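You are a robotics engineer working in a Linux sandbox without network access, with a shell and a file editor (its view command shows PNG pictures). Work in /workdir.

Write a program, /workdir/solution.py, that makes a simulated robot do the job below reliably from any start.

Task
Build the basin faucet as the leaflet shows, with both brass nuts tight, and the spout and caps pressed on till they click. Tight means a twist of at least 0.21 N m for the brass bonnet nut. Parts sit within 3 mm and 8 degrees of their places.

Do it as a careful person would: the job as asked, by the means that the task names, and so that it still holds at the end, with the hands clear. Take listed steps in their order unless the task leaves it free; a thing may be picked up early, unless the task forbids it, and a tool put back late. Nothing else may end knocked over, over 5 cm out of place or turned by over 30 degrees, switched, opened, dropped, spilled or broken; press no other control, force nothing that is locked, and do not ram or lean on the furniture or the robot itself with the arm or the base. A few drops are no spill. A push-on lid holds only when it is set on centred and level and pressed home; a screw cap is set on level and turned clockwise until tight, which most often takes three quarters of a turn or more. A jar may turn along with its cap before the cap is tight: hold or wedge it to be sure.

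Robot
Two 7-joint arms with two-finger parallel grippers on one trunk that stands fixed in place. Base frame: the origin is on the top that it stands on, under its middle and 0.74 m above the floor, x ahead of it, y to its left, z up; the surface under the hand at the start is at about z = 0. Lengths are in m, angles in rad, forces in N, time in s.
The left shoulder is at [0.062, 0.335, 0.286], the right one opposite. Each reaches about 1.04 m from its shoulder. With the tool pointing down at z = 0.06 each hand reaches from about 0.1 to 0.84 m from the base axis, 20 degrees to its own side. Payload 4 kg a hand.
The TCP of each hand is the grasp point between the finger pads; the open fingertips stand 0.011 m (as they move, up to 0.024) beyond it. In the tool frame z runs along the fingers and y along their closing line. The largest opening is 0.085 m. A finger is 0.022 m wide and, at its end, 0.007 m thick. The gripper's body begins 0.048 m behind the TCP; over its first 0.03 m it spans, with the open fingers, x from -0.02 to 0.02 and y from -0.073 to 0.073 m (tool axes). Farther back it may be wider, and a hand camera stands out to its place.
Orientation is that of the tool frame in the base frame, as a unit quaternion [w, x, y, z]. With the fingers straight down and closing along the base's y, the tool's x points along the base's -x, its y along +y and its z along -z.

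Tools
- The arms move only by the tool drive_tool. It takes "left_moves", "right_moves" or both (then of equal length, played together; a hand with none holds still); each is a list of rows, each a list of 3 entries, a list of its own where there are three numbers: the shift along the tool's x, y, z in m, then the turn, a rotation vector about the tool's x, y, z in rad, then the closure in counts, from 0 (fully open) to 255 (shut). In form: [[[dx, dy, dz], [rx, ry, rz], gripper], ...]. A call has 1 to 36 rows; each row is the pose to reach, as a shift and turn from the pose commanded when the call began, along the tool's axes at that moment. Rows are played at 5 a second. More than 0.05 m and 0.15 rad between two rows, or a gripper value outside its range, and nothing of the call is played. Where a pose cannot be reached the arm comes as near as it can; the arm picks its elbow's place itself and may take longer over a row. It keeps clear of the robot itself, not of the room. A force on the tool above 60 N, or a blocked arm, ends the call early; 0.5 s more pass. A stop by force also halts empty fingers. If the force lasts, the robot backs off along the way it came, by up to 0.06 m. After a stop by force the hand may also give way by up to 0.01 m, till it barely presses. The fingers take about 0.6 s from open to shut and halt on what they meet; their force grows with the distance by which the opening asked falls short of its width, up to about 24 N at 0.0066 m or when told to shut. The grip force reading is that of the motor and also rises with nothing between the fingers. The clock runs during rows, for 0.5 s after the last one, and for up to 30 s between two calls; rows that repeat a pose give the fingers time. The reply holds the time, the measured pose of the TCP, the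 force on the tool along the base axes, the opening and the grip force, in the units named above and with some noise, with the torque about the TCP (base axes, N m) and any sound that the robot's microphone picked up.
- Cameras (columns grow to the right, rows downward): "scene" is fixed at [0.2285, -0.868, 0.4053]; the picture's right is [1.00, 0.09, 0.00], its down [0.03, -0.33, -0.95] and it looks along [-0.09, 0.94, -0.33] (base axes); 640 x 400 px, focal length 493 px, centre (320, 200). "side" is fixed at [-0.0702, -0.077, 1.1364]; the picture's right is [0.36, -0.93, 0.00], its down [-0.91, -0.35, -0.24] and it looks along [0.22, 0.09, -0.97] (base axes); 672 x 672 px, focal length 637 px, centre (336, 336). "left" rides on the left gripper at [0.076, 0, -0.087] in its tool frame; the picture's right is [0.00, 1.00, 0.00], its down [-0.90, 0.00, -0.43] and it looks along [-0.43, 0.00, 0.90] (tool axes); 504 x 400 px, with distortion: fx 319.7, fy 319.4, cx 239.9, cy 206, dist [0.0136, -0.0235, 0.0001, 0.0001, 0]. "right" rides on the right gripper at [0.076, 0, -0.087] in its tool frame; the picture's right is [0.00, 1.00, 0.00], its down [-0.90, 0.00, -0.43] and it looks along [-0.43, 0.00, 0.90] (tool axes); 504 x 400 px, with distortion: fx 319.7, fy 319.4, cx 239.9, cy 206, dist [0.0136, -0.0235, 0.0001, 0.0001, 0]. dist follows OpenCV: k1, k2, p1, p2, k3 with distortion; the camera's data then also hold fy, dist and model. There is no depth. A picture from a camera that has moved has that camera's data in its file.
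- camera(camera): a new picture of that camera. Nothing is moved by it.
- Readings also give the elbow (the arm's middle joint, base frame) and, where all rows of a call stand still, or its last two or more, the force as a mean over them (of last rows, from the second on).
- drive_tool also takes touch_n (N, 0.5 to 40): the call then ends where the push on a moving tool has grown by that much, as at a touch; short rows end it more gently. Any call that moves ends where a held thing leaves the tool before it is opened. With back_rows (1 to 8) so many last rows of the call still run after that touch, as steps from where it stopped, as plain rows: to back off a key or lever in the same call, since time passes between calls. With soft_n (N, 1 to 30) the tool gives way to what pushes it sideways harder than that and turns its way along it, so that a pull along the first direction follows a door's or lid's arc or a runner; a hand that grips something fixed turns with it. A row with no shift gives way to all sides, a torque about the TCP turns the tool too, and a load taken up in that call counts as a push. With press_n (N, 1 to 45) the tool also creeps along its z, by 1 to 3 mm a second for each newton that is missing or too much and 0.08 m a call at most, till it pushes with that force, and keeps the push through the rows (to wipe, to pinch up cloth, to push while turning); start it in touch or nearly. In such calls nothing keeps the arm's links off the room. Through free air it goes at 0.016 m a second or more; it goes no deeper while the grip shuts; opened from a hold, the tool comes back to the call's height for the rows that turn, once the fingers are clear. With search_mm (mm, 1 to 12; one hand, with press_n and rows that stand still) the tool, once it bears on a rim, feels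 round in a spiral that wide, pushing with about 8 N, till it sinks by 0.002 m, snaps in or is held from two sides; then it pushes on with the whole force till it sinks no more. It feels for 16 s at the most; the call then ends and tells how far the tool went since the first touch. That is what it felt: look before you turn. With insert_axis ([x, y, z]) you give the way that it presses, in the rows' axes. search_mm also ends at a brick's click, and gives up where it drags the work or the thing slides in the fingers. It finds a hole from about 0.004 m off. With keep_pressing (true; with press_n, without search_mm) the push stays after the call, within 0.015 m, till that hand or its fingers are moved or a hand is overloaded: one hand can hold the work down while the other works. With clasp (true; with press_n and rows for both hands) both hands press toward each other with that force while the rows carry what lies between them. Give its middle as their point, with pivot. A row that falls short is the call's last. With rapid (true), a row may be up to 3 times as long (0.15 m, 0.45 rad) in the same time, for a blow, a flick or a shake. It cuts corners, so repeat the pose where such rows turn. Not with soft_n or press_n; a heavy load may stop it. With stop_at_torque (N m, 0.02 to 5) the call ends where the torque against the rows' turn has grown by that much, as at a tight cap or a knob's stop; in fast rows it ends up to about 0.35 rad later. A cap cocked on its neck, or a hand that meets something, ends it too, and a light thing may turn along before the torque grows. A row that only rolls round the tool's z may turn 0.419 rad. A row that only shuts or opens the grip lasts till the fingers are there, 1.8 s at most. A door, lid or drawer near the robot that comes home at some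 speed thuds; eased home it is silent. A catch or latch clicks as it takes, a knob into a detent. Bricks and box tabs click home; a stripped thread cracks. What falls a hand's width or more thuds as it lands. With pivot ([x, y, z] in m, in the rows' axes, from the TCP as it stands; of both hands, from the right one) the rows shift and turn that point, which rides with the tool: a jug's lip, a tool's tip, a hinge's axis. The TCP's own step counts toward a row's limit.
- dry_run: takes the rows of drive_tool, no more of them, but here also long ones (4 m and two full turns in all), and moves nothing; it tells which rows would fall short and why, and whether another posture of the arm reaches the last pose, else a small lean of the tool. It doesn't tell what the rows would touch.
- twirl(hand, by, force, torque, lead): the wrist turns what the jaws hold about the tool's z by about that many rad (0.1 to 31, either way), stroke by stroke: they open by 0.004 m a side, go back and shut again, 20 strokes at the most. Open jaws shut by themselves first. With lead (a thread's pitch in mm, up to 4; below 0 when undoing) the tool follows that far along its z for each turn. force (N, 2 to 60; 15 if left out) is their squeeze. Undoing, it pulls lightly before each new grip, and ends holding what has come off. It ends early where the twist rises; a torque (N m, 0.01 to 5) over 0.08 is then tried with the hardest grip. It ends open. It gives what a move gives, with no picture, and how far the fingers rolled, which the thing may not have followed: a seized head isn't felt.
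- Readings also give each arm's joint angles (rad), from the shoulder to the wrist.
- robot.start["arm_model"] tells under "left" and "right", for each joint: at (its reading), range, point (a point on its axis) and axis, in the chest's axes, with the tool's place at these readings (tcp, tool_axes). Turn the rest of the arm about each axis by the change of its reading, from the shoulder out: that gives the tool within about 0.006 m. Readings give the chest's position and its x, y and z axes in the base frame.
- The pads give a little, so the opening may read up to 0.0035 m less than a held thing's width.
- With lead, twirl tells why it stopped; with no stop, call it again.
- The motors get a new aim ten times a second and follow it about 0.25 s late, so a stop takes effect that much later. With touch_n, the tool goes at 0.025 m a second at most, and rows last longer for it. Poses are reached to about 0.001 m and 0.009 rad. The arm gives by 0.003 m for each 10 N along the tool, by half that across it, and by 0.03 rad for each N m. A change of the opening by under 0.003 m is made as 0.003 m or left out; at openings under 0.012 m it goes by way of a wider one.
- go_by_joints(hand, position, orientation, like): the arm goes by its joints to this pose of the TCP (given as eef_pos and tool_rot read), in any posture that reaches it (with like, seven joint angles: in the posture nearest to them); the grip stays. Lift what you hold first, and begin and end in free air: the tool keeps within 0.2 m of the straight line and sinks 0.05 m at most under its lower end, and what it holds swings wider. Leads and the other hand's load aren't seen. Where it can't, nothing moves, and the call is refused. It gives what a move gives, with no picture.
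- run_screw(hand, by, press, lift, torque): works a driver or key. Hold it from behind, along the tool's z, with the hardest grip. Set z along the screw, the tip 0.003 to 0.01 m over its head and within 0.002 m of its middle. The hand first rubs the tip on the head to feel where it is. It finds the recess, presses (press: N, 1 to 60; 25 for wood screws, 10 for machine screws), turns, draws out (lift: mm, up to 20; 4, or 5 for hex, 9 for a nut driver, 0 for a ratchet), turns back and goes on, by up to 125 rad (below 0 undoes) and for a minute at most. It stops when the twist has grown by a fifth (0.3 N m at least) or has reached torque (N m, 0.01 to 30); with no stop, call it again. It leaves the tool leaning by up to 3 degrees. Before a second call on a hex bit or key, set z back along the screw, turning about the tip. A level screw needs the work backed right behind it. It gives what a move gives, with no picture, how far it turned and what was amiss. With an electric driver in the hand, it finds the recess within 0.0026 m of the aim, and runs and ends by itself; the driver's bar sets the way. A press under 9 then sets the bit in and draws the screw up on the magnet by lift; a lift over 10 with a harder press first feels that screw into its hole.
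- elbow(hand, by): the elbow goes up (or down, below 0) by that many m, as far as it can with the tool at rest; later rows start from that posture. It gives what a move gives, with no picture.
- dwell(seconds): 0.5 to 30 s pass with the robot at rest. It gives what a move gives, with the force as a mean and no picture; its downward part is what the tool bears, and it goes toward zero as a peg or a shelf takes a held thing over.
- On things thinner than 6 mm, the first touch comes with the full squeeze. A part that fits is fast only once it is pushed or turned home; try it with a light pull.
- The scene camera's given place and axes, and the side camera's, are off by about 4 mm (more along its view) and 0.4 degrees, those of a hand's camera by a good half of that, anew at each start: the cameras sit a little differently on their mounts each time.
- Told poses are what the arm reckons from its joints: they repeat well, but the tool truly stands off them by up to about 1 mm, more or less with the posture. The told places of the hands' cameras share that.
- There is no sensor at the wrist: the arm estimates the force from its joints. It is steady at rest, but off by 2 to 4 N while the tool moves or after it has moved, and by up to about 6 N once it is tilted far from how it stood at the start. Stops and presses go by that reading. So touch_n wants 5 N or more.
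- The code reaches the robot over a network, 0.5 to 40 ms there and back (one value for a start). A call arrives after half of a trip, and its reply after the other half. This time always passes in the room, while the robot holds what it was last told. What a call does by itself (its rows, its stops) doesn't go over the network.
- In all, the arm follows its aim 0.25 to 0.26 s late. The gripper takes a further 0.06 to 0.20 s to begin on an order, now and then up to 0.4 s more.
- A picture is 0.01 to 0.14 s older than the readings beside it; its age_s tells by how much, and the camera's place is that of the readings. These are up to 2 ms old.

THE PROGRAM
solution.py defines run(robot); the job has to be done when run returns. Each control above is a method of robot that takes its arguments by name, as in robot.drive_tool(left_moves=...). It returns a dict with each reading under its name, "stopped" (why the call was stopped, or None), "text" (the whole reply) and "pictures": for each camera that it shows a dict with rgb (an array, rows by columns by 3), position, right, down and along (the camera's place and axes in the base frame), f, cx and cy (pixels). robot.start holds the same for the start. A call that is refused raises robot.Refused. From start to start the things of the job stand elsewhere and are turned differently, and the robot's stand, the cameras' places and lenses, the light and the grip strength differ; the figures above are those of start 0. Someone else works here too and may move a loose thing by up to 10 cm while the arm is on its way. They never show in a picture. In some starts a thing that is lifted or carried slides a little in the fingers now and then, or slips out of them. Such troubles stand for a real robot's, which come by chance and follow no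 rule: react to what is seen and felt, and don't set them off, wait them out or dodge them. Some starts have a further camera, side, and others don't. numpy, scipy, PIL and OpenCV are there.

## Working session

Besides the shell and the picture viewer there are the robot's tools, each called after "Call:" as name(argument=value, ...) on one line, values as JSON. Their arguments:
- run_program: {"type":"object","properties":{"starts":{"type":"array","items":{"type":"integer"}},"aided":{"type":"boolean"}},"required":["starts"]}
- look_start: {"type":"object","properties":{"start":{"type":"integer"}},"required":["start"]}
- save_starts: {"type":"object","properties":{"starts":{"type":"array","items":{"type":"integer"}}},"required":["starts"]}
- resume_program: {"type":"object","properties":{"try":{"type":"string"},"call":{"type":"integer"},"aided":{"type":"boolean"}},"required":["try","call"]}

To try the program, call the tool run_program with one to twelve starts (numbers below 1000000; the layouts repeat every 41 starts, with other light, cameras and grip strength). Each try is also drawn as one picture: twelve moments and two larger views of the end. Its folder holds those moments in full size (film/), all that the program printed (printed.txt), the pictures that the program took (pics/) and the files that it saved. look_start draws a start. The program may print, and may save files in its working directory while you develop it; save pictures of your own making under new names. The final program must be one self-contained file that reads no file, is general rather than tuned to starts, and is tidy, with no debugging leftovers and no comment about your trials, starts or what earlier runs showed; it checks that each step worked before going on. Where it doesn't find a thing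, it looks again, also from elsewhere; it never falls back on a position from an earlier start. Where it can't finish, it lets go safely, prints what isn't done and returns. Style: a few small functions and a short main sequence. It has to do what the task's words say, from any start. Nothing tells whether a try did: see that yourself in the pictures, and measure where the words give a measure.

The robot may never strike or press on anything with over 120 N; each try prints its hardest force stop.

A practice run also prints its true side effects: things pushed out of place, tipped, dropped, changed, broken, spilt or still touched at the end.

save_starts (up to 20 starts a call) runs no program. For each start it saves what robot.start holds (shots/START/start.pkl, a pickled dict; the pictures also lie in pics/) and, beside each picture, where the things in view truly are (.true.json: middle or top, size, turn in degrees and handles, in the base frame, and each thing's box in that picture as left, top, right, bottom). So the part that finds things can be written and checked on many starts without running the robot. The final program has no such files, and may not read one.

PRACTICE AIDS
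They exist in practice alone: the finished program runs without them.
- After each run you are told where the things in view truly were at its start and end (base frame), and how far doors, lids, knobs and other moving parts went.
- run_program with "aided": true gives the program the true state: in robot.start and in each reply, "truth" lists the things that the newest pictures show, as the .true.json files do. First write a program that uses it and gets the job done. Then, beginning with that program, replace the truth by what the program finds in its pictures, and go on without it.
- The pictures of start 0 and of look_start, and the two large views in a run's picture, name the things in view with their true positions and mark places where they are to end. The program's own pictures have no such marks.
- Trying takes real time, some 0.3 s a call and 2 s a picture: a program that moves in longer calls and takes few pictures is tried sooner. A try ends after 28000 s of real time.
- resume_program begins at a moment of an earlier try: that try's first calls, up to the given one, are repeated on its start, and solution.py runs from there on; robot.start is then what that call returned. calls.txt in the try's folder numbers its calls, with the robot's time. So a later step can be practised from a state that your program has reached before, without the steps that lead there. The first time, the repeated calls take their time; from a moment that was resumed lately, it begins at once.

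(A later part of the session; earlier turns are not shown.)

```bash
cd /workdir; cat src/d_vision.py src/e_finding.py
```

```text
# ---------------------------------------------------------------- pictures

PAINTS = ["table", "chrome", "mirror", "black", "white", "red", "blue", "brass"]
GROUNDS = {"table": 1, "brass": 0.8, "black": 0.7, "chrome": 0.6}  # what things are seen against; wood is like brass
BENEATH = np.mgrid[-220:221:7, -220:221:7, :1].reshape(3, -1).T * MM  # where the table's tint is taken, under a camera


def camera_pose(picture):
    return pose_of_axes(picture["position"], picture["right"], picture["down"], picture["along"])


def ramp(value, zero, one):
    return np.clip((value - zero) / (one - zero), 0, 1)


def tints(rgb):
    """Redness, blueness and lightness of each pixel."""
    r, g, b = cv2.split(np.log(cv2.GaussianBlur(rgb.astype(np.float32), (0, 0), 0.45) + 10))
    return np.dstack([r - g, b - g, (r + g + b) / 3])


def paint_shares(tint, glare):
    """How well each pixel fits each of PAINTS, from its tints measured against the table's."""
    red, blue, light = cv2.split(tint)
    table = ramp(np.hypot(red, blue), 0.1, 0.055) * ramp(light, -1.1, -0.8)
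    grey = ramp(red, 0.05, 0.09) * ramp(red, 0.33, 0.25) * ramp(abs(blue - 0.07), 0.22, 0.13)
    reddish = ramp(red + 0.7 * np.minimum(blue, 0), 0.25, 0.4)
    brass = np.maximum(ramp(blue, -0.08, -0.22), ramp(red, 0.27, 0.35) * ramp(blue, 0, -0.07)) * (1 - reddish)
    black = ramp(light, -0.4, -0.7) * ramp(np.hypot(red - 0.2, blue), 0.45, 0.3)
    return np.dstack([table, grey, np.maximum(grey, table), black, grey * ramp(light, 0, 0.2), reddish,
                      ramp(blue - red, 0.04, 0.2) * ramp(blue, 0.08, 0.16), np.maximum(brass, 0.8 * glare)])


def edge_field(rgb):
    """The cosine and sine of twice the direction of the edge at each pixel, by its strength."""
    image = cv2.GaussianBlur(rgb.astype(np.float32), (0, 0), 0.7)
    dx, dy = (cv2.Sobel(image, -1, *order, scale=1 / 8) for order in ((1, 0), (0, 1)))
    field = np.dstack([(dx * dx - dy * dy).sum(axis=2), (2 * dx * dy).sum(axis=2)])
    energy = (dx * dx + dy * dy).sum(axis=2, keepdims=True)
    return field / (energy + 0.6 * cv2.GaussianBlur(energy, (0, 0), 2.5)[..., None] + 20)


class View:
    """A picture from a hand's camera, with its paints and edges."""

    def __init__(self, picture, tool, arm):
        self.arm, self.tool, self.opening = arm, tool, arm.opening
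        self.lens = np.array([[picture["f"], 0, picture["cx"]],
                              [0, picture.get("fy", picture["f"]), picture["cy"]], [0, 0, 1]])
        self.size = picture["rgb"].shape[1::-1]
        maps = cv2.initUndistortRectifyMap(self.lens, np.array(picture.get("dist", [0] * 5), float), None,
                                           self.lens, self.size, cv2.CV_32FC1)
        self.rgb = cv2.remap(picture["rgb"], *maps, cv2.INTER_CUBIC, borderMode=cv2.BORDER_REPLICATE)
        self.clear = ~self.silhouette(placed(fingers(self.opening), tool), 5)
        self.clear[[0, 1, -2, -1]] = self.clear[:, [0, 1, -2, -1]] = False
        tint, cells = tints(self.rgb), self.cells(self.camera[:3, 3] * (1, 1, 0) + BENEATH)
        red, blue, light = tint[cells].T
        green = self.clear[cells] & (red < 0.06) & (red + blue < -0.13) & (light > 4)
        if green.sum() > 60:
            arm.table_tint = np.median(tint[cells][green], axis=0)
        self.paints = np.uint8(255 * paint_shares(tint - arm.table_tint, ramp(self.rgb[..., 0] / 255, 0.92, 0.98)))
        self.edges = edge_field(self.rgb).astype(np.float16)

    @property
    def camera(self):
        return self.tool @ self.arm.mount

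    def pixels(self, points):
        p = carry(inverse(self.camera), points) @ self.lens.T
        return p[..., :2] / np.maximum(p[..., 2:], 1e-3)

    def cells(self, points):
        """Rows and columns of the points in the picture, or of its nearest border."""
        pixels = np.rint(np.clip(self.pixels(points), 0, np.subtract(self.size, 1))).astype(int)
        return pixels[..., 1], pixels[..., 0]

    def silhouette(self, shape, grow):
        mask = np.zeros(self.size[::-1], np.uint8)
        for solid in shape:
            pixels = self.pixels(next(edges_of([solid], self.camera[:3, 3], 2 * MM)))
            cv2.fillConvexPoly(mask, cv2.convexHull(np.rint(pixels.clip(-4000, 4000)).astype(np.int32)), 1)
        return cv2.dilate(mask, np.ones((2 * grow + 1,) * 2, np.uint8)) > 0

    def edge_gaps(self, pixels, normals, reach):
        """How far the likeliest edge lies from each pixel along its normal, and its worth."""
        steps = np.arange(-reach - 1, reach + 1.1, 0.25)
        line = (pixels[:, None] + steps[:, None] * normals[:, None]).astype(np.float32)
        image = cv2.GaussianBlur(self.rgb.astype(np.float32), (0, 0), 0.6)
        profile = cv2.remap(image, line, None, cv2.INTER_CUBIC, borderMode=cv2.BORDER_REPLICATE)
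        slope = np.linalg.norm(profile[:, 4:] - profile[:, :-4], axis=2)
        before, at, after, steps = slope[:, :-2], slope[:, 1:-1], slope[:, 2:], steps[3:-3]
        liking = np.sqrt(at) * np.exp(-(steps / reach) ** 2) * (at >= before) * (at >= after)
        best = np.arange(len(pixels)), liking.argmax(axis=1)
        gaps = steps[best[1]] + 0.125 * ((before - after) / np.minimum(before - 2 * at + after, -1e-6))[best]
        return gaps, (liking[best] > 0) * at[best] ** 2 / (at[best] ** 2 + 100)


# ---------------------------------------------------------------- matching models to pictures

class Sight:
    """What should show of a shape in one view: edges, paints, and the table around it if it stands alone."""

    def __init__(self, view, shape, screens=(), held=False):
        self.view, eye = view, view.camera[:3, 3]
        pixel = np.linalg.norm(shape[0].frame[:3, 3] - eye) / view.lens[0, 0]
        self.screens = [*shape, *screens, *(placed(fingers(view.opening), view.tool) if held else [])]
        self.held = held
        points, ways = edges_of(shape, eye, max(1.5 * pixel, 1.2 * MM))
        seen = self.showing(points)
        self.rim, ways = points[seen], ways[seen]
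        self.normals = unit(view.pixels(self.rim + 1e-4 * ways) - view.pixels(self.rim)) @ [[0, 1], [-1, 0]]
        step = max(1.5 * pixel, 2 * MM, np.ptp(points, axis=0).max() / 30)
        skin, normals, paints = skin_of(shape, step)
        facing = (normals * unit(eye - skin)).sum(axis=1)
        seen = facing > 0.15
        self.share = view.clear[view.cells(skin[seen])].mean()
        seen[seen] = self.showing(skin[seen])
        mirrors_table = (2 * facing * normals[:, 2] - unit(eye - skin)[:, 2] < 0.1) & (paints == "chrome")
        self.skin, weights = skin[seen], (facing * np.where(mirrors_table, 0.2, 1))[seen]
        self.paints = [PAINTS.index(paint) for paint in np.where(mirrors_table, "mirror", paints)[seen]]
        self.weights = weights[:, None] * (paints[seen, None] == np.unique(paints))
        out = unit(np.cross(ways, eye - self.rim)) * (2 * MM + 2 * pixel)
        around = np.vstack([self.rim[::2] + out[::2], self.rim[::2] - out[::2]])
        self.grounds = np.array([GROUNDS.get(paint, 0) * (paint not in paints) for paint in PAINTS]) / 255
        self.around = around[(view.clear & ~view.silhouette(shape, 1))[view.cells(around)] & (not held and not screens)]

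    def showing(self, points):
        rows, columns = self.view.cells(points)
        seen = (rows < self.view.size[1] - 2) if self.held else self.view.clear[rows, columns]
        seen[seen] = in_sight(self.screens, points[seen], self.view.camera[:3, 3])
        return seen

    def rate(self, moves):
        """How well edges, paints and surroundings fit after each of the moves (poses)."""
        def cells(points):
            return self.view.cells(points @ moves[:, :3, :3].transpose(0, 2, 1) + moves[:, None, :3, 3])
        nx, ny = self.normals.T
        edges = self.view.edges[cells(self.rim)] * np.column_stack([nx * nx - ny * ny, 2 * nx * ny])
        areas = self.weights.sum(axis=0) + 0.5
        paints = self.view.paints[(*cells(self.skin), self.paints)] @ self.weights / 255 / areas
        paints = np.exp(np.log(paints + 0.01) @ np.sqrt(areas) / np.sqrt(areas).sum())
        around = (self.view.paints[cells(self.around)] * self.grounds).max(axis=2).sum(axis=1)
        around = (around + 0.5) / (len(self.around) + 0.5)
        return np.column_stack([edges.sum(axis=(1, 2)) / (len(self.rim) + 1), paints, around])


def adjust(sights, moves, count, reaches):
    """The amounts, each likely within 1, whose moves(amounts) lay each sight's edges on the picture's."""
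    amounts = np.zeros(count)
    for reach in reaches:
        weight, pull = np.eye(count), -amounts
        for sight, now, *tries in zip(sights, *(moves(amounts + d) for d in [0, *np.eye(count) / 100])):
            if len(sight.rim):
                pixels = sight.view.pixels(carry(now, sight.rim))
                gaps, worth = sight.view.edge_gaps(pixels, sight.normals, reach)
                slopes = 100 * np.array([((sight.view.pixels(carry(move, sight.rim)) - pixels) * sight.normals)
                                         .sum(axis=1) for move in tries])
                worth = worth / (1 + (gaps / (0.35 * reach)) ** 2) ** 2
                weight, pull = weight + slopes * worth @ slopes.T, pull + slopes * worth @ gaps
        amounts = amounts + np.linalg.solve(weight, pull)
    return amounts


def play(shift, turn=(0, 0, 0), axes=np.eye(4)):
    """Likely errors of a pose along (mm) and about (degrees) three axes, one to a row."""
    return np.diag([*np.multiply(shift, MM), *np.radians(turn)]) @ np.kron(np.eye(2), axes[:3, :3].T)


def refine(views, shape, T, slack, reaches=(2, 1.5, 1.5), about=None, **sight):
    """The pose near T at which a shape's edges fit best."""
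    sights = [Sight(view, placed(shape, T), **sight) for view in views]
    amounts = adjust(sights, lambda a: [nudged(T, a @ slack, about) @ inverse(T)] * len(sights), 6, reaches)
    return nudged(T, amounts @ slack, about)


def match(views, shape, T, slack, rounds, about=None, **sight):
    """The pose near T at which a shape fits best, found by ever closer tries, and its marks."""
    dice, about = np.random.default_rng(0), T[:3, 3] if about is None else about
    for scale in [*0.6 ** np.arange(rounds), 0]:
        changes = dice.normal(size=(160 if scale else 1, 6)) * scale @ slack
        sights = [Sight(view, placed(shape, T), **sight) for view in views]
        moves = pose(about) @ poses(changes[:, :3], changes[:, 3:]) @ pose(-about)
        marks = sum((sight.rate(moves) * sight.share for sight in sights), 0 * changes[:, :3])
        best = changes[np.argsort(-marks.sum(axis=1))[:4]].mean(axis=0)
        T, about = nudged(T, best, about), about + best[:3]
    return T, marks[0] / max(sum(sight.share for sight in sights), 0.6)


def rating(views, shape, T, **sight):
    return match(views, shape, T, np.eye(6), 0, **sight)[1]


def calibrate_on_fingers(arm, views):
    """Shifts the camera on its mount till the pads show where they are."""
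    across = np.arange(-7.8, 7.9, 0.6) * MM
    shifts = np.array(list(itertools.product(across, across, np.arange(-11, 11.1) * MM)))
    moves, fit = poses(shifts, 0 * shifts), 0
    for view in {round(view.opening, 2): view for view in views}.values():
        sight = Sight(view, placed(pad_marks(view.opening), view.tool), held=True)
        batches = np.array_split(view.tool @ moves @ inverse(view.tool), 30)
        fit += np.hstack([sight.rate(batch)[:, 0] for batch in batches])
    arm.mount = inverse(moves[fit.argmax()]) @ arm.mount


def calibrate(arms, views, body):
    """Fits both cameras' mounts and the body's pose to the pads and the body in all views."""
    pads = [Sight(view, placed(pad_marks(view.opening), view.tool), held=True) for view in views]
    bodies = [Sight(view, placed(BODY, body)) for view in views]
    slack = {arm: play((2,) * 3, (0.3,) * 3) for arm in arms}
    lay = play((5, 5, 0.3), (0.02, 0.02, 1))

    def fitted(amounts):
        mounts = {arm: arm.mount @ nudged(np.eye(4), a @ slack[arm]) for arm, a in zip(arms, amounts.reshape(3, 6))}
        return mounts, nudged(body, amounts[12:] @ lay)

    def moves(amounts):
        mounts, found = fitted(amounts)
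        seeming = [view.camera @ inverse(view.tool @ mounts[view.arm]) for view in views]
        return seeming + [move @ found @ inverse(body) for move in seeming]

    mounts, found = fitted(adjust(pads + bodies, moves, 18, (4, 4, 3, 3, 2, 2, 1.5, 1.5)))
    for arm in arms:
        arm.mount = mounts[arm]
    return found


# ---------------------------------------------------------------- finding things on the table

class Plan:
    """A rectangle of the table as seen from straight above, in square cells."""

    def __init__(self, low, high, cell):
        self.low, self.cell = np.array(low[:2]), cell
        self.size = np.rint((high[:2] - self.low) / cell).astype(int)

    def cells(self, points):
        return tuple(np.rint(np.clip((points[:, :2] - self.low) / self.cell, 0, self.size - 1)).astype(int).T)

    def places(self, cells):
        return np.column_stack([self.low + self.cell * np.column_stack(cells), 0 * cells[0]])

    def widened(self, image, by):
        return cv2.dilate(image, cv2.getStructuringElement(cv2.MORPH_ELLIPSE, (2 * round(by / self.cell) + 1,) * 2))

    def drawn(self, view, image, height):
        """An image over a view, laid on the level plane at that height."""
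        plane = [[0, self.cell, self.low[0]], [self.cell, 0, self.low[1]], [0, 0, height], [0, 0, 1]]
        return cv2.warpPerspective(np.uint8(image * view.clear), view.lens @ inverse(view.camera)[:3] @ plane,
                                   self.size[::-1].tolist(), flags=cv2.WARP_INVERSE_MAP | cv2.INTER_LINEAR)

    def share(self, views, paint, height):
        """How well a paint fits at that height, as a mean of the views."""
        total = sum(self.drawn(view, view.paints[..., PAINTS.index(paint)], height) / 255 for view in views)
        return np.float32(total / (0.25 + sum(self.drawn(view, 1, height) for view in views)))


ROOM = Plan((-0.2, -0.95), (1.2, 0.95), 2 * MM)
FAINT = 0.12  # the mark under which a sighting counts for nothing


def likely_poses(views, plan, shape, lay, yaws, count):
    """Where a shape, laid so and turned by one of the yaws, fits the plan views best."""
    skin, normals, paints = skin_of(placed(shape, lay), 1.5 * MM)
    top = (normals[:, 2] > 0.5) & in_sight(placed(shape, lay), skin, 9 * Z)
    patches = {paint: skin[top & (paints == paint)] for paint in set(paints[top])}
    shares = {paint: plan.share(views, paint, patch[:, 2].mean()) for paint, patch in patches.items()}
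    grounds = [worth * plan.share(views, paint, skin[top, 2].mean())
               for paint, worth in GROUNDS.items() if paint not in paints]
    bulky = plan.widened(1 - plan.widened(np.uint8(grounds[0] > 0.5), 0.06), 0.065)
    half = np.full(2, plan.cell * (np.linalg.norm(skin[:, :2], axis=1).max() // plan.cell + 6))
    window, peaks = Plan(-half, half, plan.cell), []
    for yaw in yaws:
        fit, whole = 1, np.zeros(window.size, np.float32)
        for paint, patch in patches.items():
            stencil = 0 * whole
            stencil[window.cells(carry(pose(turn=yaw * Z), patch))] = 1
            fit, whole = fit * cv2.filter2D(shares[paint], -1, stencil / stencil.sum()), np.maximum(whole, stencil)
        ring = plan.widened(whole, 12 * MM) - plan.widened(whole, 3 * MM)
        fit *= cv2.filter2D(np.max(grounds, axis=0), -1, ring / ring.sum()) ** 2 * (1 - bulky)
        cells = np.nonzero((fit >= cv2.dilate(fit, np.ones((15, 15)))) & (fit > max(0.005, fit.max() / 4)))
        peaks += [(fit, yaw, place) for fit, place in zip(fit[cells], plan.places(cells))]
    kept = []
    for _, yaw, place in sorted(peaks, key=lambda peak: -peak[0])[:200]:
        if all(np.linalg.norm(place - at) > 0.7 * half[0] or abs(wrapped(yaw - turn)) > 2 for turn, at in kept):
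            kept.append((yaw, place))
    return [pose(place, yaw * Z) @ lay for yaw, place in kept[:count]]


def best_views(views, points):
    showing = [view for view in views if view.clear[view.cells(points)].mean() > 0.4]
    return sorted(showing, key=lambda view: np.linalg.norm(view.camera[:3, 3] - points.mean(axis=0)))[:3]


def lays_of(kind, disturbed):
    """How a kind of thing may rest, with its middle over the origin, and the yaws to try for each."""
    for tilt in kind.tilts if disturbed or kind is SPOUT else kind.tilts[:1]:
        T = pose(turn=np.radians(tilt) * X)
        yield (grounded(kind, shifted(T, -middle_of(placed(kind.shape, T)))),
               np.radians(ROUND if tilt % 180 else kind.yaws))


def sighted(views, kind, T, close=False, **sight):
    """The part that a thing of this kind near T turns out to be in the views, with its mark."""
    shape, middle = kind.shape, middle_of(placed(kind.shape, T))
    views = best_views(views, hull_of(placed(shape, T)))
    lying, propped = abs(T[2, 2]) < 0.7, int(kind is SPOUT)  # the spout may lean on something
    turns = np.array([8 * propped, 8 * propped, 7 * (lying or len(kind.yaws) > 1)])
    stray = 4 if kind.holds or kind is KNOB else 10  # the holders may be partly hidden
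    T = match(views, shape, T, play((stray, stray, 5 * propped), turns), 6 if turns.any() else 3, middle, **sight)[0]
    T = refine(views, shape, T, play((1, 1, propped or close and len(views) > 1), turns / 6), about=middle, **sight)
    if kind in CARTRIDGES and not lying:
        spun = [T @ pose(turn=spin * Z) for spin in np.radians(range(-42, 43, 6))]
        T = max(spun, key=lambda T: rating(views, shape, T)[0])
    edges, paints, around = rating(views, shape, T, **sight)
    return Part(kind, T, (edges + 0.3) * paints * around ** 2)


def standing_rod(views, hole, close=False):
    """The rod as it leans against the rim of a hole, by where its knob is seen."""
    knob = sighted(views, KNOB, hole, close)
    aside = (knob.pose - hole)[:3, 3] * (1, 1, 0)
    lean = max(np.linalg.norm(aside) - 0.9 * MM, 0) / (82 * MM) * np.cross(Z, unit(aside))
    return Part(ROD, nudged(knob.pose, np.array([0, 0, 0, *lean]), middle_of(knob.solids)), knob.mark)


def knob_aside(views, home):
    """How far the knob of the rod in the tube stands off the upright, by its edges."""
    shifts = np.mgrid[-8.4:8.5:0.6, -8.4:8.5:0.6, :1].reshape(3, -1).T * MM
    shifts = shifts[np.linalg.norm(shifts, axis=1) < 8.5 * MM]
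    fit = sum(Sight(view, placed(KNOB.shape, home)).rate(poses(shifts, 0 * shifts))[:, 0] for view in views)
    return shifts[fit.argmax()]


def overlap(a, b):
    """Whether much of one of two shapes lies within the other."""
    return any(inside(one, next(skin_of(other, 6 * MM)), 4 * MM).mean() > 0.4 for one, other in ((a, b), (b, a)))


def find_parts(views, plan, kinds, known, disturbed):
    """The parts of these kinds that fit the views best, where no known shapes are; the disturbed may lie any way."""
    sightings = [sighted(views, kind, T) for kind, count in collections.Counter(kinds).items()
                 for lay, yaws in lays_of(kind, kind in disturbed)
                 for T in likely_poses(views, plan, kind.shape, lay, yaws, 2 * count + min(len(yaws) + 1, 6))]
    places = []
    for part in sorted(sightings, key=lambda part: -part.mark):
        if part.mark > FAINT and not any(overlap(part.solids, shape) for shape in known):
            near = [place for place in places if apart(place[0].pose, part.pose) < 0.2]
            same = next((place for place in near if overlap(part.solids, place[0].solids)), None)
            if same:
                same.append(part)
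            else:
                places.append([part])
    choices = [[next((part for part in place if part.kind is kind), Part(kind, None)) for place in places]
               for kind in kinds]
    worth = np.reshape([max(part.mark - FAINT, 0) for row in choices for part in row], (len(kinds), len(places)))
    return [choices[i][j] for i, j in zip(*linear_sum_assignment(-worth)) if worth[i, j]]


def find_on_plate(views, kind, body, assembly):
    """The part of this kind that lies on the body's plate, if one place stands out from all others; or None."""
    shifts = np.mgrid[-40:41:2, -37:38:2, :1].reshape(3, -1).T * MM @ body[:3, :3].T
    moves, peaks = poses(shifts, 0 * shifts), []
    for (lay, yaws), y in itertools.product(lays_of(kind, True), (-74, 0, 74)):
        for yaw in yaws:
            part = Part(kind, body @ pose(np.array([-9.45, y, 29.15]) * MM, yaw * Z) @ lay)
            edges, paints, _ = np.mean([Sight(view, part.solids).rate(moves) for view in views], axis=0).T
            skin = next(skin_of(part.solids, 4 * MM))
            best = np.argsort(-edges * paints)[:60]
            free = (k for k in best if not inside(assembly, skin + shifts[k], -2 * MM).any())
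            peaks += [Part(kind, moves[k] @ part.pose, edges[k] * paints[k]) for k in itertools.islice(free, 1)]
    peaks.sort(key=lambda peak: -peak.mark)
    rivals = [peak for peak in peaks if peak.mark > peaks[0].mark / 1.6]
    if rivals and all(overlap(peak.solids, rivals[0].solids) for peak in rivals):
        sightings = [sighted(views, kind, peak.pose, screens=assembly) for peak in rivals[:4]]
        return max(sightings, key=lambda part: part.mark)


def find_body(views):
    """The body's pose, from its size, its edges and its red and blue dots."""
    blobs = cv2.erode(np.uint8(ROOM.share(views, "table", 0.01) < 0.5), np.ones((29, 29)))
    _, labels, stats, _ = cv2.connectedComponentsWithStats(blobs)
    found = []
    for label in np.flatnonzero(abs(stats[:, cv2.CC_STAT_AREA] - 5000) < 4000):
        middle, sides, degrees = cv2.minAreaRect(ROOM.places(np.nonzero(labels == label))[:, :2].astype(np.float32))
        near = best_views(views, np.array([[*middle, 0]]))
        for yaw in np.radians(degrees + 90 * (sides[0] > sides[1]) + np.array([0, 180])):
            T = pose((*middle, 0), yaw * Z) @ pose(8 * MM * X)
            T, marks = match(near, BODY, T, play((12, 12, 0), (0, 0, 4)), 5)
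            found.append((marks[0] + match(near, DOTS, T, play((2, 2, 0)), 1)[1][1], T))
    if not any(mark > 0.6 for mark, _ in found):
        raise Trouble("the faucet's body isn't seen")
    return max(found, key=lambda fit: fit[0])[1]


def carve(views, known, back):
    """How high other things than the known may stand on each cell: up to where a view sees the table behind.

    The leaflet leans the way of back, and what lies beyond the table's edge counts as wall.
    """
    def covered(height):
        return np.max([ROOM.drawn(view, view.paints[..., 0], height) for view in views], axis=0) < 150

    hidden = [np.uint8(view.silhouette([solid for shape in known for solid in shape], 4)) for view in views]
    explained = np.max([ROOM.drawn(view, mask == 1, 0) for view, mask in zip(views, hidden)], axis=0)
    open_to_view = np.max([ROOM.drawn(view, mask == 0, 0) for view, mask in zip(views, hidden)], axis=0)
    ground = np.uint8(covered(3 * MM) & (explained <= open_to_view))
    leaflet = ROOM.widened(np.uint8(cv2.blur(ROOM.share(views, "chrome", 0.05), (41, 41)) > 0.5), 0.05)
    heights, standing = np.zeros(ROOM.size, np.float32), ground
    for height in np.arange(0.012, 0.3, 0.012):
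        heights[standing > 0] = height
        foot = np.roll(ground, np.rint(back[:2] * height / 1.45 / ROOM.cell).astype(int), axis=(0, 1))
        standing = standing & covered(height) & (foot | ~leaflet)
    _, labels, stats, _ = cv2.connectedComponentsWithStats(cv2.erode(1 - ground, np.ones((5, 5))))
    outline = cv2.convexHull(cv2.findNonZero(np.uint8(labels == 1 + stats[1:, cv2.CC_STAT_AREA].argmax())))
    heights[ROOM.widened(cv2.fillConvexPoly(0 * ground, outline, 1), 0.02) == 0] = 2
    behind = heights[:ROOM.cells(np.zeros((1, 3)))[0][0]]
    behind[:] = behind.clip(0, 0.1)
    return heights
```

```bash
cd /workdir; cat src/c_arm.py src/f_planning.py
```

```text
# ---------------------------------------------------------------- arms

class Arm:
    """One arm with its gripper and its camera."""

    def __init__(self, robot, side):
        self.robot, self.side, self.closure, self.clicked, self.stopped = robot, side, 0, False, ""
        self.load = None  # the part in the fingers, with its pose in the tool frame
        self.up = -Z  # the way up along the pads, in the tool frame, when the load was last measured
        self.hold = None  # how the fingers go for a part, till they let go
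        start, model = robot.start, robot.start["arm_model"][side]
        chest = pose_of_axes(start["chest position"], *start["chest axes"])
        self.at, self.limits = np.array(model["at"]), np.array(model["range"])
        self.pivots = carry(chest, np.array(model["point"]))
        self.axes = unit(np.array(model["axis"])) @ chest[:3, :3].T
        self.tool_at = chest @ pose_of_axes(model["tcp"], *model["tool_axes"])
        self.upright, joints = self.chain(np.zeros(7))
        self.shoulder = np.array([*joints[0, :2], joints[1, 2]])
        self.lengths = np.diff([*joints[1::2, 2], self.upright[2, 3]])
        self.signs = np.array([np.sign((turn_of(self.chain(step)[0] @ inverse(self.upright))).sum())
                               for step in 0.1 * np.eye(7)])
        self.mirror = np.array([1, np.sign(self.shoulder[1]), 1])
        self.rest = self.chain(np.array([-0.15 * self.mirror[1], -0.1, 0, 0.7, 0, 1.1, 0]) * self.signs)[0]
        self.foot = [Turned("", [(50, 0), (50, 350)], 0, self.shoulder * (1, 1, 0) / MM)]
        self.column = [Turned("", [(50, -120), (100, -70), (100, 500)], 0, self.shoulder / MM)]  # for hands to shun
        self.read(start)
        self.aim = self.tool  # the pose last commanded
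        self.mount = inverse(self.tool) @ camera_pose(start["pictures"][side])
        self.table_tint = np.array([-0.14, -0.19, 4.9], np.float32)

    def read(self, reply):
        w, x, y, z = reply[self.side + "_tool_rot"]
        self.tool = pose(reply[self.side + "_eef_pos"], Rotation.from_quat([x, y, z, w]).as_rotvec())
        self.angles = np.array(reply[self.side + "_joint angles"])
        self.opening = reply[self.side + "_opening"]

    def call(self, control, aim, **arguments):
        """Calls a control that is to take the hand to aim; tells whether something stopped it."""
        reply = control(**arguments)
        self.read(reply)
        self.stopped = stopped = reply["stopped"] or ""
        self.aim = aim if alike(self.tool, aim, 1.3 * MM, 0.02) and not stopped else self.tool
        self.clicked |= "heard: snap" in reply["text"]
        if self.load and self.opening / MM < max(self.hold.width - self.hold.squeeze, 1.5) + 1:
            self.lose_load()
        return stopped and "left the tool" not in stopped

    def lose_load(self):
        load, self.load = self.load, None
        raise Slipped(f"the fingers don't hold the {load.kind.name}")

    def expect(self, tool, distance=3.5 * MM):
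        if not alike(self.tool, tool, distance, 0.05):
            raise Trouble(f"the {self.side} hand stopped short")

    def chain(self, angles):
        """The tool's pose and the places of the joints."""
        T, joints = np.eye(4), []
        for pivot, axis, angle in zip(self.pivots, self.axes, angles - self.at):
            joints.append(carry(T, pivot))
            T = T @ pose(pivot, axis * angle) @ pose(-pivot)
        return T @ self.tool_at, np.array(joints)

    def posture(self, tool):
        """Joint angles within their ranges that give this pose, or None."""
        angles = self.solve(tool)
        return angles if angles is not None and self.leeway(angles) > 0.04 else None

    def posture_near(self, tool):
        """The joint angles after a short straight move to this pose, or None."""
        before, after = self.solve(self.aim), self.solve(tool)
        if before is not None and after is not None:
            angles = self.angles + wrapped(after - before)
            return angles if self.leeway(angles) > 0 else None

    def solve(self, tool):
        """Joint angles with the elbow on top that give this pose, or None."""
        upper, lower, hand = self.lengths
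        wrist = tool[:3, 3] - hand * tool[:3, 2] - self.shoulder
        aside = self.upright[1, 3] - self.shoulder[1]
        out = np.sqrt(max(wrist[:2] @ wrist[:2] - aside ** 2, 1e-6))
        cosine = (out ** 2 + wrist[2] ** 2 - upper ** 2 - lower ** 2) / (2 * upper * lower)
        if abs(cosine) > 0.98:
            return None
        heading, bend = bearing(wrist) - np.arctan2(aside, out), np.arccos(cosine)
        lean = np.arctan2(out, wrist[2]) - np.arctan2(lower * np.sin(bend), upper + lower * np.cos(bend))
        R = (inverse(pose(turn=heading * Z) @ pose(turn=(lean + bend) * Y)) @ tool)[:3, :3] @ self.upright[:3, :3].T
        roll, pitch, spin = bearing(R[:, 2]), np.arccos(np.clip(R[2, 2], -1, 1)), np.arctan2(R[2, 1], -R[2, 0])
        if abs(roll) > 2:
            roll, pitch, spin = roll + np.pi, -pitch, spin + np.pi
        return wrapped(np.array([heading, lean, 0, bend, roll, pitch, spin])) * self.signs

    def leeway(self, angles):
        return np.minimum(angles - self.limits[:, 0], self.limits[:, 1] - angles).min()

    def swing(self, tool, angles):
        """Goes to a pose by the joints, in halves where that way is much bowed, and straight where it is refused."""
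        half = (self.angles + angles) / 2
        halfway = self.chain(half)[0]
        if np.linalg.norm((halfway - (self.tool + tool) / 2)[:3, 3]) < 0.14:
            x, y, z, w = Rotation.from_matrix(tool[:3, :3]).as_quat()
            with contextlib.suppress(self.robot.Refused):
                self.call(self.robot.go_by_joints, tool, hand=self.side, position=tool[:3, 3].tolist(),
                          orientation=[w, x, y, z], like=angles.tolist())
                return self.expect(tool, 12 * MM)
        if abs(angles - half).max() < 0.15:
            return self.reach(tool)
        self.swing(halfway, half)
        self.swing(tool, angles)

    def move(self, tool, step=0.03, rows=1, **options):
        """Goes straight toward a pose, by so many m a row."""
        change = inverse(self.aim) @ tool
        shift, turn = change[:3, 3], turn_of(change)
        count = min(int(max(np.linalg.norm(shift) / step, np.linalg.norm(turn) / 0.12)) + rows, 36)
        moves = [[(shift * k).tolist(), (turn * k).tolist(), self.closure] for k in np.arange(1, count + 1) / count]
        return self.call(self.robot.drive_tool, tool, **{self.side + "_moves": moves}, **options)

    def stay(self, rows, **options):
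        return self.move(self.aim, rows=rows, **options)

    def reach(self, tool, **options):
        """Goes straight to a pose, and makes sure that it got there."""
        for _ in range(2):
            if alike(self.aim, tool, 0.05 * MM, 0.001) or self.move(tool, **options):
                break
        self.expect(tool)

    def centre_load(self, goal):
        """Creeps till the held part stands right over the goal."""
        for _ in range(5):
            if apart(self.tool @ self.load.pose, goal) > 0.2 * MM:
                self.move(shifted(self.aim, (goal - self.tool @ self.load.pose)[:3, 3] * (0.8, 0.8, 0)), rows=2)

    def pushing(self, force):
        """The options of a move that pushes straight down."""
        return {"press_n": force, "insert_axis": (-self.tool[2, :3]).tolist()}

    def set_fingers(self, opening):
        closure, self.closure = self.closure, int(np.clip(round((FULL_OPENING - opening) * 3000), 0, 255))
        if closure != self.closure:
            self.stay(1)
            self.stay(2)

    def look(self):
        self.call(self.robot.dwell, self.aim, seconds=0.5)
        return View(self.robot.camera(camera=self.side)["pictures"][self.side], self.tool, self)

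    def aimed(self, eye, target, right):
        """The pose of the tool in which its camera looks from eye at target."""
        along = unit(np.subtract(target, eye))
        down = unit(np.cross(along, right))
        return pose_of_axes(eye, np.cross(down, along), down, along) @ inverse(self.mount)


# ---------------------------------------------------------------- planning moves

STAND_OFF = pose(-0.09 * Z)  # from a grip to where the hand's camera looks at it
OPEN_AIR = np.array([0.4, 0, 0.33])
LIFT = 0.04  # of a part off the table
OVER_TABLE = 1.2 * MM  # where the fingertips stay
HAND_POINTS = next(skin_of(HAND, 10 * MM))
LINK_RING = 0.045 * np.vstack([np.eye(3), -np.eye(3)])


@functools.cache
def finger_points(opening):
    points, normals, _ = skin_of(fingers(opening), 3 * MM)
    return points[normals[:, 2] > -0.5]


def wide_points(arm):
    """Points on an arm's fingers and on what they hold, in the tool frame."""
    load = [next(skin_of(arm.load.solids, 6 * MM))] if arm.load else []
    return np.vstack([finger_points(round(arm.opening, 3))[::5], *load])


def relief(shapes):
    """The heights of some shapes over the cells of the room."""
    heights = np.zeros(ROOM.size, np.float32)
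    for hull in sorted((hull_of([solid]) for shape in shapes for solid in shape), key=lambda hull: hull[:, 2].max()):
        cv2.fillConvexPoly(heights, cv2.convexHull(np.column_stack(ROOM.cells(hull)[::-1])), hull[:, 2].max())
    return heights


class Clearance:
    """What the arms have to keep clear of."""

    def __init__(self, bench, without=None):
        self.near = np.maximum(bench.other_things, relief(bench.shapes(without)))
        self.far = ROOM.widened(self.near, 12 * MM)
        self.columns, self.failed = [solid for arm in bench.arms for solid in arm.column], bench.failed

    @staticmethod
    def under(heights, points, margin):
        return np.count_nonzero(points[:, 2] < heights[ROOM.cells(points)] + margin)

    def allows(self, arm, angles, more=np.empty((0, 3)), closely=False):
        """Whether the hand, the arm and more points of the tool frame stay well clear in a posture, or just clear."""
        tool, joints = arm.chain(angles)
        links = (np.linspace(joints[3], joints[5], 9)[:, None] + LINK_RING).reshape(-1, 3)
        points = carry(tool, np.vstack([HAND_POINTS, more]))
        if closely:
            return not self.under(self.near, np.vstack([points, links]), 0)
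        return not self.under(self.far, np.vstack([points, links]), 8 * MM) and not inside(self.columns, points).any()

    def allows_way(self, arm, start, end, more):
        """Whether the way between two postures is free; an arm that is close to something may leave it closely."""
        way = np.linspace(start, end, int(abs(end - start).max() / 0.04) + 3)[1:-1]
        leaving = 0 if self.allows(arm, arm.angles) else 4
        return all(self.allows(arm, way[k], more, k < leaving) for k in np.argsort(np.arange(len(way)) % 5))

    def cost(self, arm, tool, hold, lift=LIFT):
        """How awkward a pose of the open hand is; infinite where it or the ways out of it aren't free."""
        points = carry(tool, finger_points(hold.wide_open))
        if self.under(self.near, points, -MM) > hold.grazing:
            return np.inf
        postures = [arm.posture(T) for T in (tool, tool @ STAND_OFF, shifted(tool, lift * Z))]
        if any(angles is None or not self.allows(arm, angles) for angles in postures):
            return np.inf
        strain = max(max(0.35 - arm.leeway(q), 0.7 - abs(q[3]), 0.25 - abs(q[5]), 0) for q in postures)
        crowding = self.under(self.far, points, 0.8 * MM) / 400
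        failures = sum(alike(tool, T, 0.02, 0.5) for T in self.failed)
        journey = abs(postures[0] - arm.angles).sum()
        return 1.5 * angle_between(tool[:3, 2], -Z) + strain + crowding + failures / 2 + journey / 100

    def fitting(self, arm, kind, T, slant, lift=0.1):
        """The free grips at a slant for fitting a part that is at T, after their costs."""
        level = [grip for grip in fitting_grips(kind, slant) if abs((T @ grip)[2, 1]) < 0.14 and (T @ grip)[2, 2] < 0]
        return [(self.cost(arm, T @ grip, kind.holds[0], lift), grip) for grip in level]

    def picks(self, arms, part):
        """The free ways to lift a part (arm, hold and grip) after their costs, the cheapest first."""
        def free(holds):
            return cheapest(((self.cost(arm, part.pose @ grip, hold) + rank / 2, arm, hold, grip)
                             for (rank, hold), lean in itertools.product(enumerate(holds), slants(48))
                             for grip in grips_of(part.kind, hold, part.pose, lean, floor) for arm in arms), 1000)

        floor = max(hull_of(part.solids)[:, 2].min(), 0) + OVER_TABLE
        return free(part.kind.holds) or free(part.kind.awkward_holds())


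def grips_of(kind, hold, T, lean, floor):
    """Poses of the tool, in the frame of a part at T, that pinch it with level pads and lean by so many degrees.

    Where the pads would reach below the floor, the pinched point moves toward their lower corner.
    """
    pinch, lean, width = hold.pinch(kind, T), np.radians(lean), hold.width * MM
    room = (pinch[2, 3] - floor) / MM + min(hold.aside * np.sin(lean), 0)
    share = min(room / (11 * abs(np.sin(lean)) + hold.depth * np.cos(lean)), 1)
    tips = np.array([11 * (1 - share) * np.sign(lean) + hold.aside, 0, share * hold.depth]) * MM
    coming, hull = np.vstack([finger_points(hold.wide_open), HAND_POINTS]), hull_of(kind.shape)
    for spin in np.radians(hold.spins):
        across = (pinch @ pose(turn=spin * Z))[:3, 1]
        if abs(across[2]) < 0.14 and share > 0 and abs(tips[0]) < 10 * MM:
            down = unit(across[2] * across - Z)
            grip = (inverse(T) @ pose_of_axes(pinch[:3, 3], np.cross(across, down), across, down)
                    @ pose(turn=lean * Y) @ pose(tips - fingertip(width) * Z))
            if not (inside(kind.shape, carry(grip, coming), 1.5 * MM).any()
                    or inside(fingers(width), carry(inverse(grip), hull), -1.2 * MM).any()
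                    or inside(kind.shape, carry(grip, finger_points(width)), -2 * MM).any()):
                yield grip


@functools.cache
def fitting_grips(kind, slant):
    hold = kind.holds[0]
    return list(grips_of(kind, hold, np.eye(4), slant, (hold.height - hold.depth) * MM))


def slants(most):
    return sorted(range(-most, most + 1, 8), key=abs)


def cheapest(options, count=1):
    """The cheapest of some options that begin with their costs, leaving out the impossible."""
    return sorted((option for option in options if option[0] < np.inf), key=lambda option: option[0])[:count]


@dataclass
class Way:
    """How a part is taken, and where that takes it."""
    arm: Arm
    hold: Hold
    grip: np.ndarray
    goal: np.ndarray
    final: bool = True
    taker: "Way" = None  # how the other hand takes it over there


def direct_way(bench, part, goal):
    """The best way to take a part to the goal in one grip, or None."""
    clearance, kind, least, best = Clearance(bench, part), part.kind, np.inf, None
    for slant, arm in itertools.product(slants(kind.slant), bench.arms):
        if 1.5 * abs(np.radians(slant)) < least:
            for cost, grip in cheapest(clearance.fitting(arm, kind, part.pose, slant, LIFT)):
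                for more, end in cheapest(clearance.fitting(arm, kind, goal, slant)):
                    if cost + more < least:
                        least, best = cost + more, Way(arm, kind.holds[0], grip, goal @ end @ inverse(grip))
    return best


def way_by_table(bench, part, goal, tilt=0, stops=1):
    """A way to set a part down at that tilt, at a free place from which it gets to the goal; or None."""
    if stops and tilt in part.kind.tilts:
        clearance = Clearance(bench, part)
        places = free_places(bench, clearance)
        ways = (Way(arm, hold, grip, T, False)
                for _, arm, hold, grip in clearance.picks(bench.arms, part)
                for _, T in cheapest(landings(clearance, arm, part.kind, hold, grip, places, tilt, 11), 60)[::5])
        for way in itertools.islice(ways, 16):
            if choose_way(bench, Part(part.kind, settled(part.kind, way.goal)), goal, stops - 1):
                return way


def free_places(bench, clearance):
    """Places on the bare table between the arms, the roomiest first."""
    room = cv2.distanceTransform(np.uint8(clearance.near + bench.under_spout() == 0), cv2.DIST_L2, 5) * ROOM.cell
    places = np.array(list(itertools.product(np.arange(0.2, 0.62, 0.02), np.arange(-0.3, 0.31, 0.02), [0])))
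    worth = np.minimum(room[ROOM.cells(places)], 0.07) - 0.1 * np.linalg.norm(places - 0.38 * X, axis=1)
    kept = []
    for place in places[np.argsort(-worth)[:120]]:
        if all(np.linalg.norm(place - other) > 0.07 for other in kept):
            kept.append(place)
    return kept[:6]


def landings(clearance, arm, kind, hold, grip, places, tilt, tolerance):
    """Poses, after their costs, in which a held part can be let go on the table within some degrees of a tilt."""
    for lean in np.radians(slants(56)):
        T = grounded(kind, pose(turn=(np.pi + lean) * Y) @ inverse(grip))
        drop = max(OVER_TABLE - carry(T @ grip, finger_points(hold.width * MM))[:, 2].min(), 0)
        middle = middle_of(placed(kind.shape, T))
        T = shifted(T, drop * Z - middle * (1, 1, 0))
        askew = np.degrees(np.arcsin(min(np.hypot(*T[2, :3:2]), 1))) if kind is SPOUT else abs(tilt_of(T) - tilt)
        if askew < tolerance and drop < 6 * MM:
            points = hull_of(placed(kind.shape, T))
            for (rank, place), yaw in itertools.product(enumerate(places), np.radians(ROUND[::2])):
                there = pose(place, yaw * Z)
                if not clearance.far[ROOM.cells(carry(there, points))].any():
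                    cost = clearance.cost(arm, there @ T @ grip, hold)
                    yield cost + askew / 20 + (2 * drop + middle[2]) / (10 * MM) + rank / 20, there @ T


def room_for_both(hold, pick, way):
    """Whether two hands have room on one part: as the taker comes, as both hold it, and as the giver leaves."""
    stages = ((hold.width * MM, way.hold.wide_open, 2 * MM), (hold.width * MM, way.hold.width * MM, -MM),
              (hold.wide_open, way.hold.width * MM, 2 * MM))
    return not any(inside(placed(HAND + fingers(giving), pick),
                          carry(way.grip, np.vstack([finger_points(taking), HAND_POINTS])), gap).any()
                   for giving, taking, gap in stages)


def way_by_both_hands(bench, part, goal):
    """A way to lift a part with one hand and to pass it to the other, which can take it to the goal; or None."""
    clearance, kind = Clearance(bench, part), part.kind
    puts = [(cost, Way(taker, kind.holds[0], grip, goal))
            for taker, slant in itertools.product(bench.arms, slants(kind.slant))
            for cost, grip in cheapest(clearance.fitting(taker, kind, goal, slant))]
    options = [(cost + more, giver, hold, pick, way) for cost, giver, hold, pick in clearance.picks(bench.arms, part)
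               for more, way in puts if way.arm is not giver]
    roomy = (option for option in cheapest(options, 2000) if room_for_both(*option[2:]))
    for _, giver, hold, pick, way in itertools.islice(roomy, 12):
        for _, place in cheapest(meeting_places(clearance, Way(giver, hold, pick, part.pose), way)):
            return Way(giver, hold, pick, place, False, way)


def meeting_places(clearance, giver, taker):
    """Poses in the air, after their costs, where the hands of two ways can hold a part, each from its own side."""
    across = unit((taker.grip - giver.grip)[:3, 2]) * giver.arm.mirror[1]
    up = -unit((taker.grip + giver.grip)[:3, :3] @ (Z - 1e-3 * X))
    part = inverse(pose_of_axes(0 * Z, np.cross(across, up), across, up))
    for x, z, pitch, yaw in itertools.product((0.36, 0.46), (0.25, 0.33), (0, -0.4, -0.8), (0, -0.4, 0.4)):
        place = pose((x, 0, z), yaw * Z) @ pose(turn=pitch * Y) @ part
        yield sum(clearance.cost(way.arm, place @ way.grip, way.hold, 0.1) for way in (giver, taker)) + abs(yaw), place


def way_aside(bench, part, goal, stops=2):
    """A way to set a part down at a free place, at any tilt at which it can rest; or None."""
    return next(filter(None, (way_by_table(bench, part, goal, tilt, stops) for tilt in part.kind.tilts)), None)


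def choose_way(bench, part, goal, stops=2):
    """The simplest way for a part toward the goal, with so many stops on the table at most; or None."""
    return (direct_way(bench, part, goal) or way_by_table(bench, part, goal, 0, stops)
            or way_by_both_hands(bench, part, goal) or way_aside(bench, part, goal, 2 * (stops == 2)))


def travel(bench, arm, tool, detour=True):
    """Takes a hand to a pose by the lowest free way, with the other one out of it if that is empty."""
    for other in bench.arms:
        if other is not arm and tool is not arm.rest and not other.load:
            if not alike(other.tool, other.rest, 0.02, 0.1):
                travel(bench, other, other.rest)
    if alike(arm.aim, tool, 5 * MM, 0.05):
        return arm.reach(tool)
    clearance, points, heights = Clearance(bench), wide_points(arm), np.arange(0, 0.3, 0.03)
    for back, lift, rise in sorted(itertools.product((0, 0.065), heights, heights), key=sum):
        first, last = shifted(arm.aim, lift * Z) @ pose(-back * Z), shifted(tool, rise * Z)
        start, end = arm.posture_near(first) if back or lift else arm.angles, arm.posture(last)
        if start is None or end is None or not clearance.allows(arm, end):
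            continue
        if clearance.allows_way(arm, start, end, points):
            arm.reach(first)
            arm.swing(last, end)
            return arm.reach(tool)
    if not detour:
        bench.failed.append(tool @ inverse(STAND_OFF))
        raise Trouble(f"the {arm.side} arm has no free way")
    travel(bench, arm, shifted(tool, OPEN_AIR - tool[:3, 3]), False)
    travel(bench, arm, tool, False)


def look_twice(bench, arm):
    """Views with the wrist turned aside, where it is free to turn, and then from where the hand is."""
    clearance, points, here = Clearance(bench), wide_points(arm), arm.aim
    for turn in np.radians([90, -90, 55, -55]):
        sweep = arm.angles + np.outer(np.linspace(0.1, 1, 8) * turn, np.eye(7)[6] * arm.signs)
        if arm.leeway(sweep) > 0.04 and all(clearance.allows(arm, angles, points) for angles in sweep):
            arm.reach(here @ pose(turn=turn * Z))
            aside = arm.look()
            arm.reach(here)
            return [aside, arm.look()]
    return [arm.look()]
```

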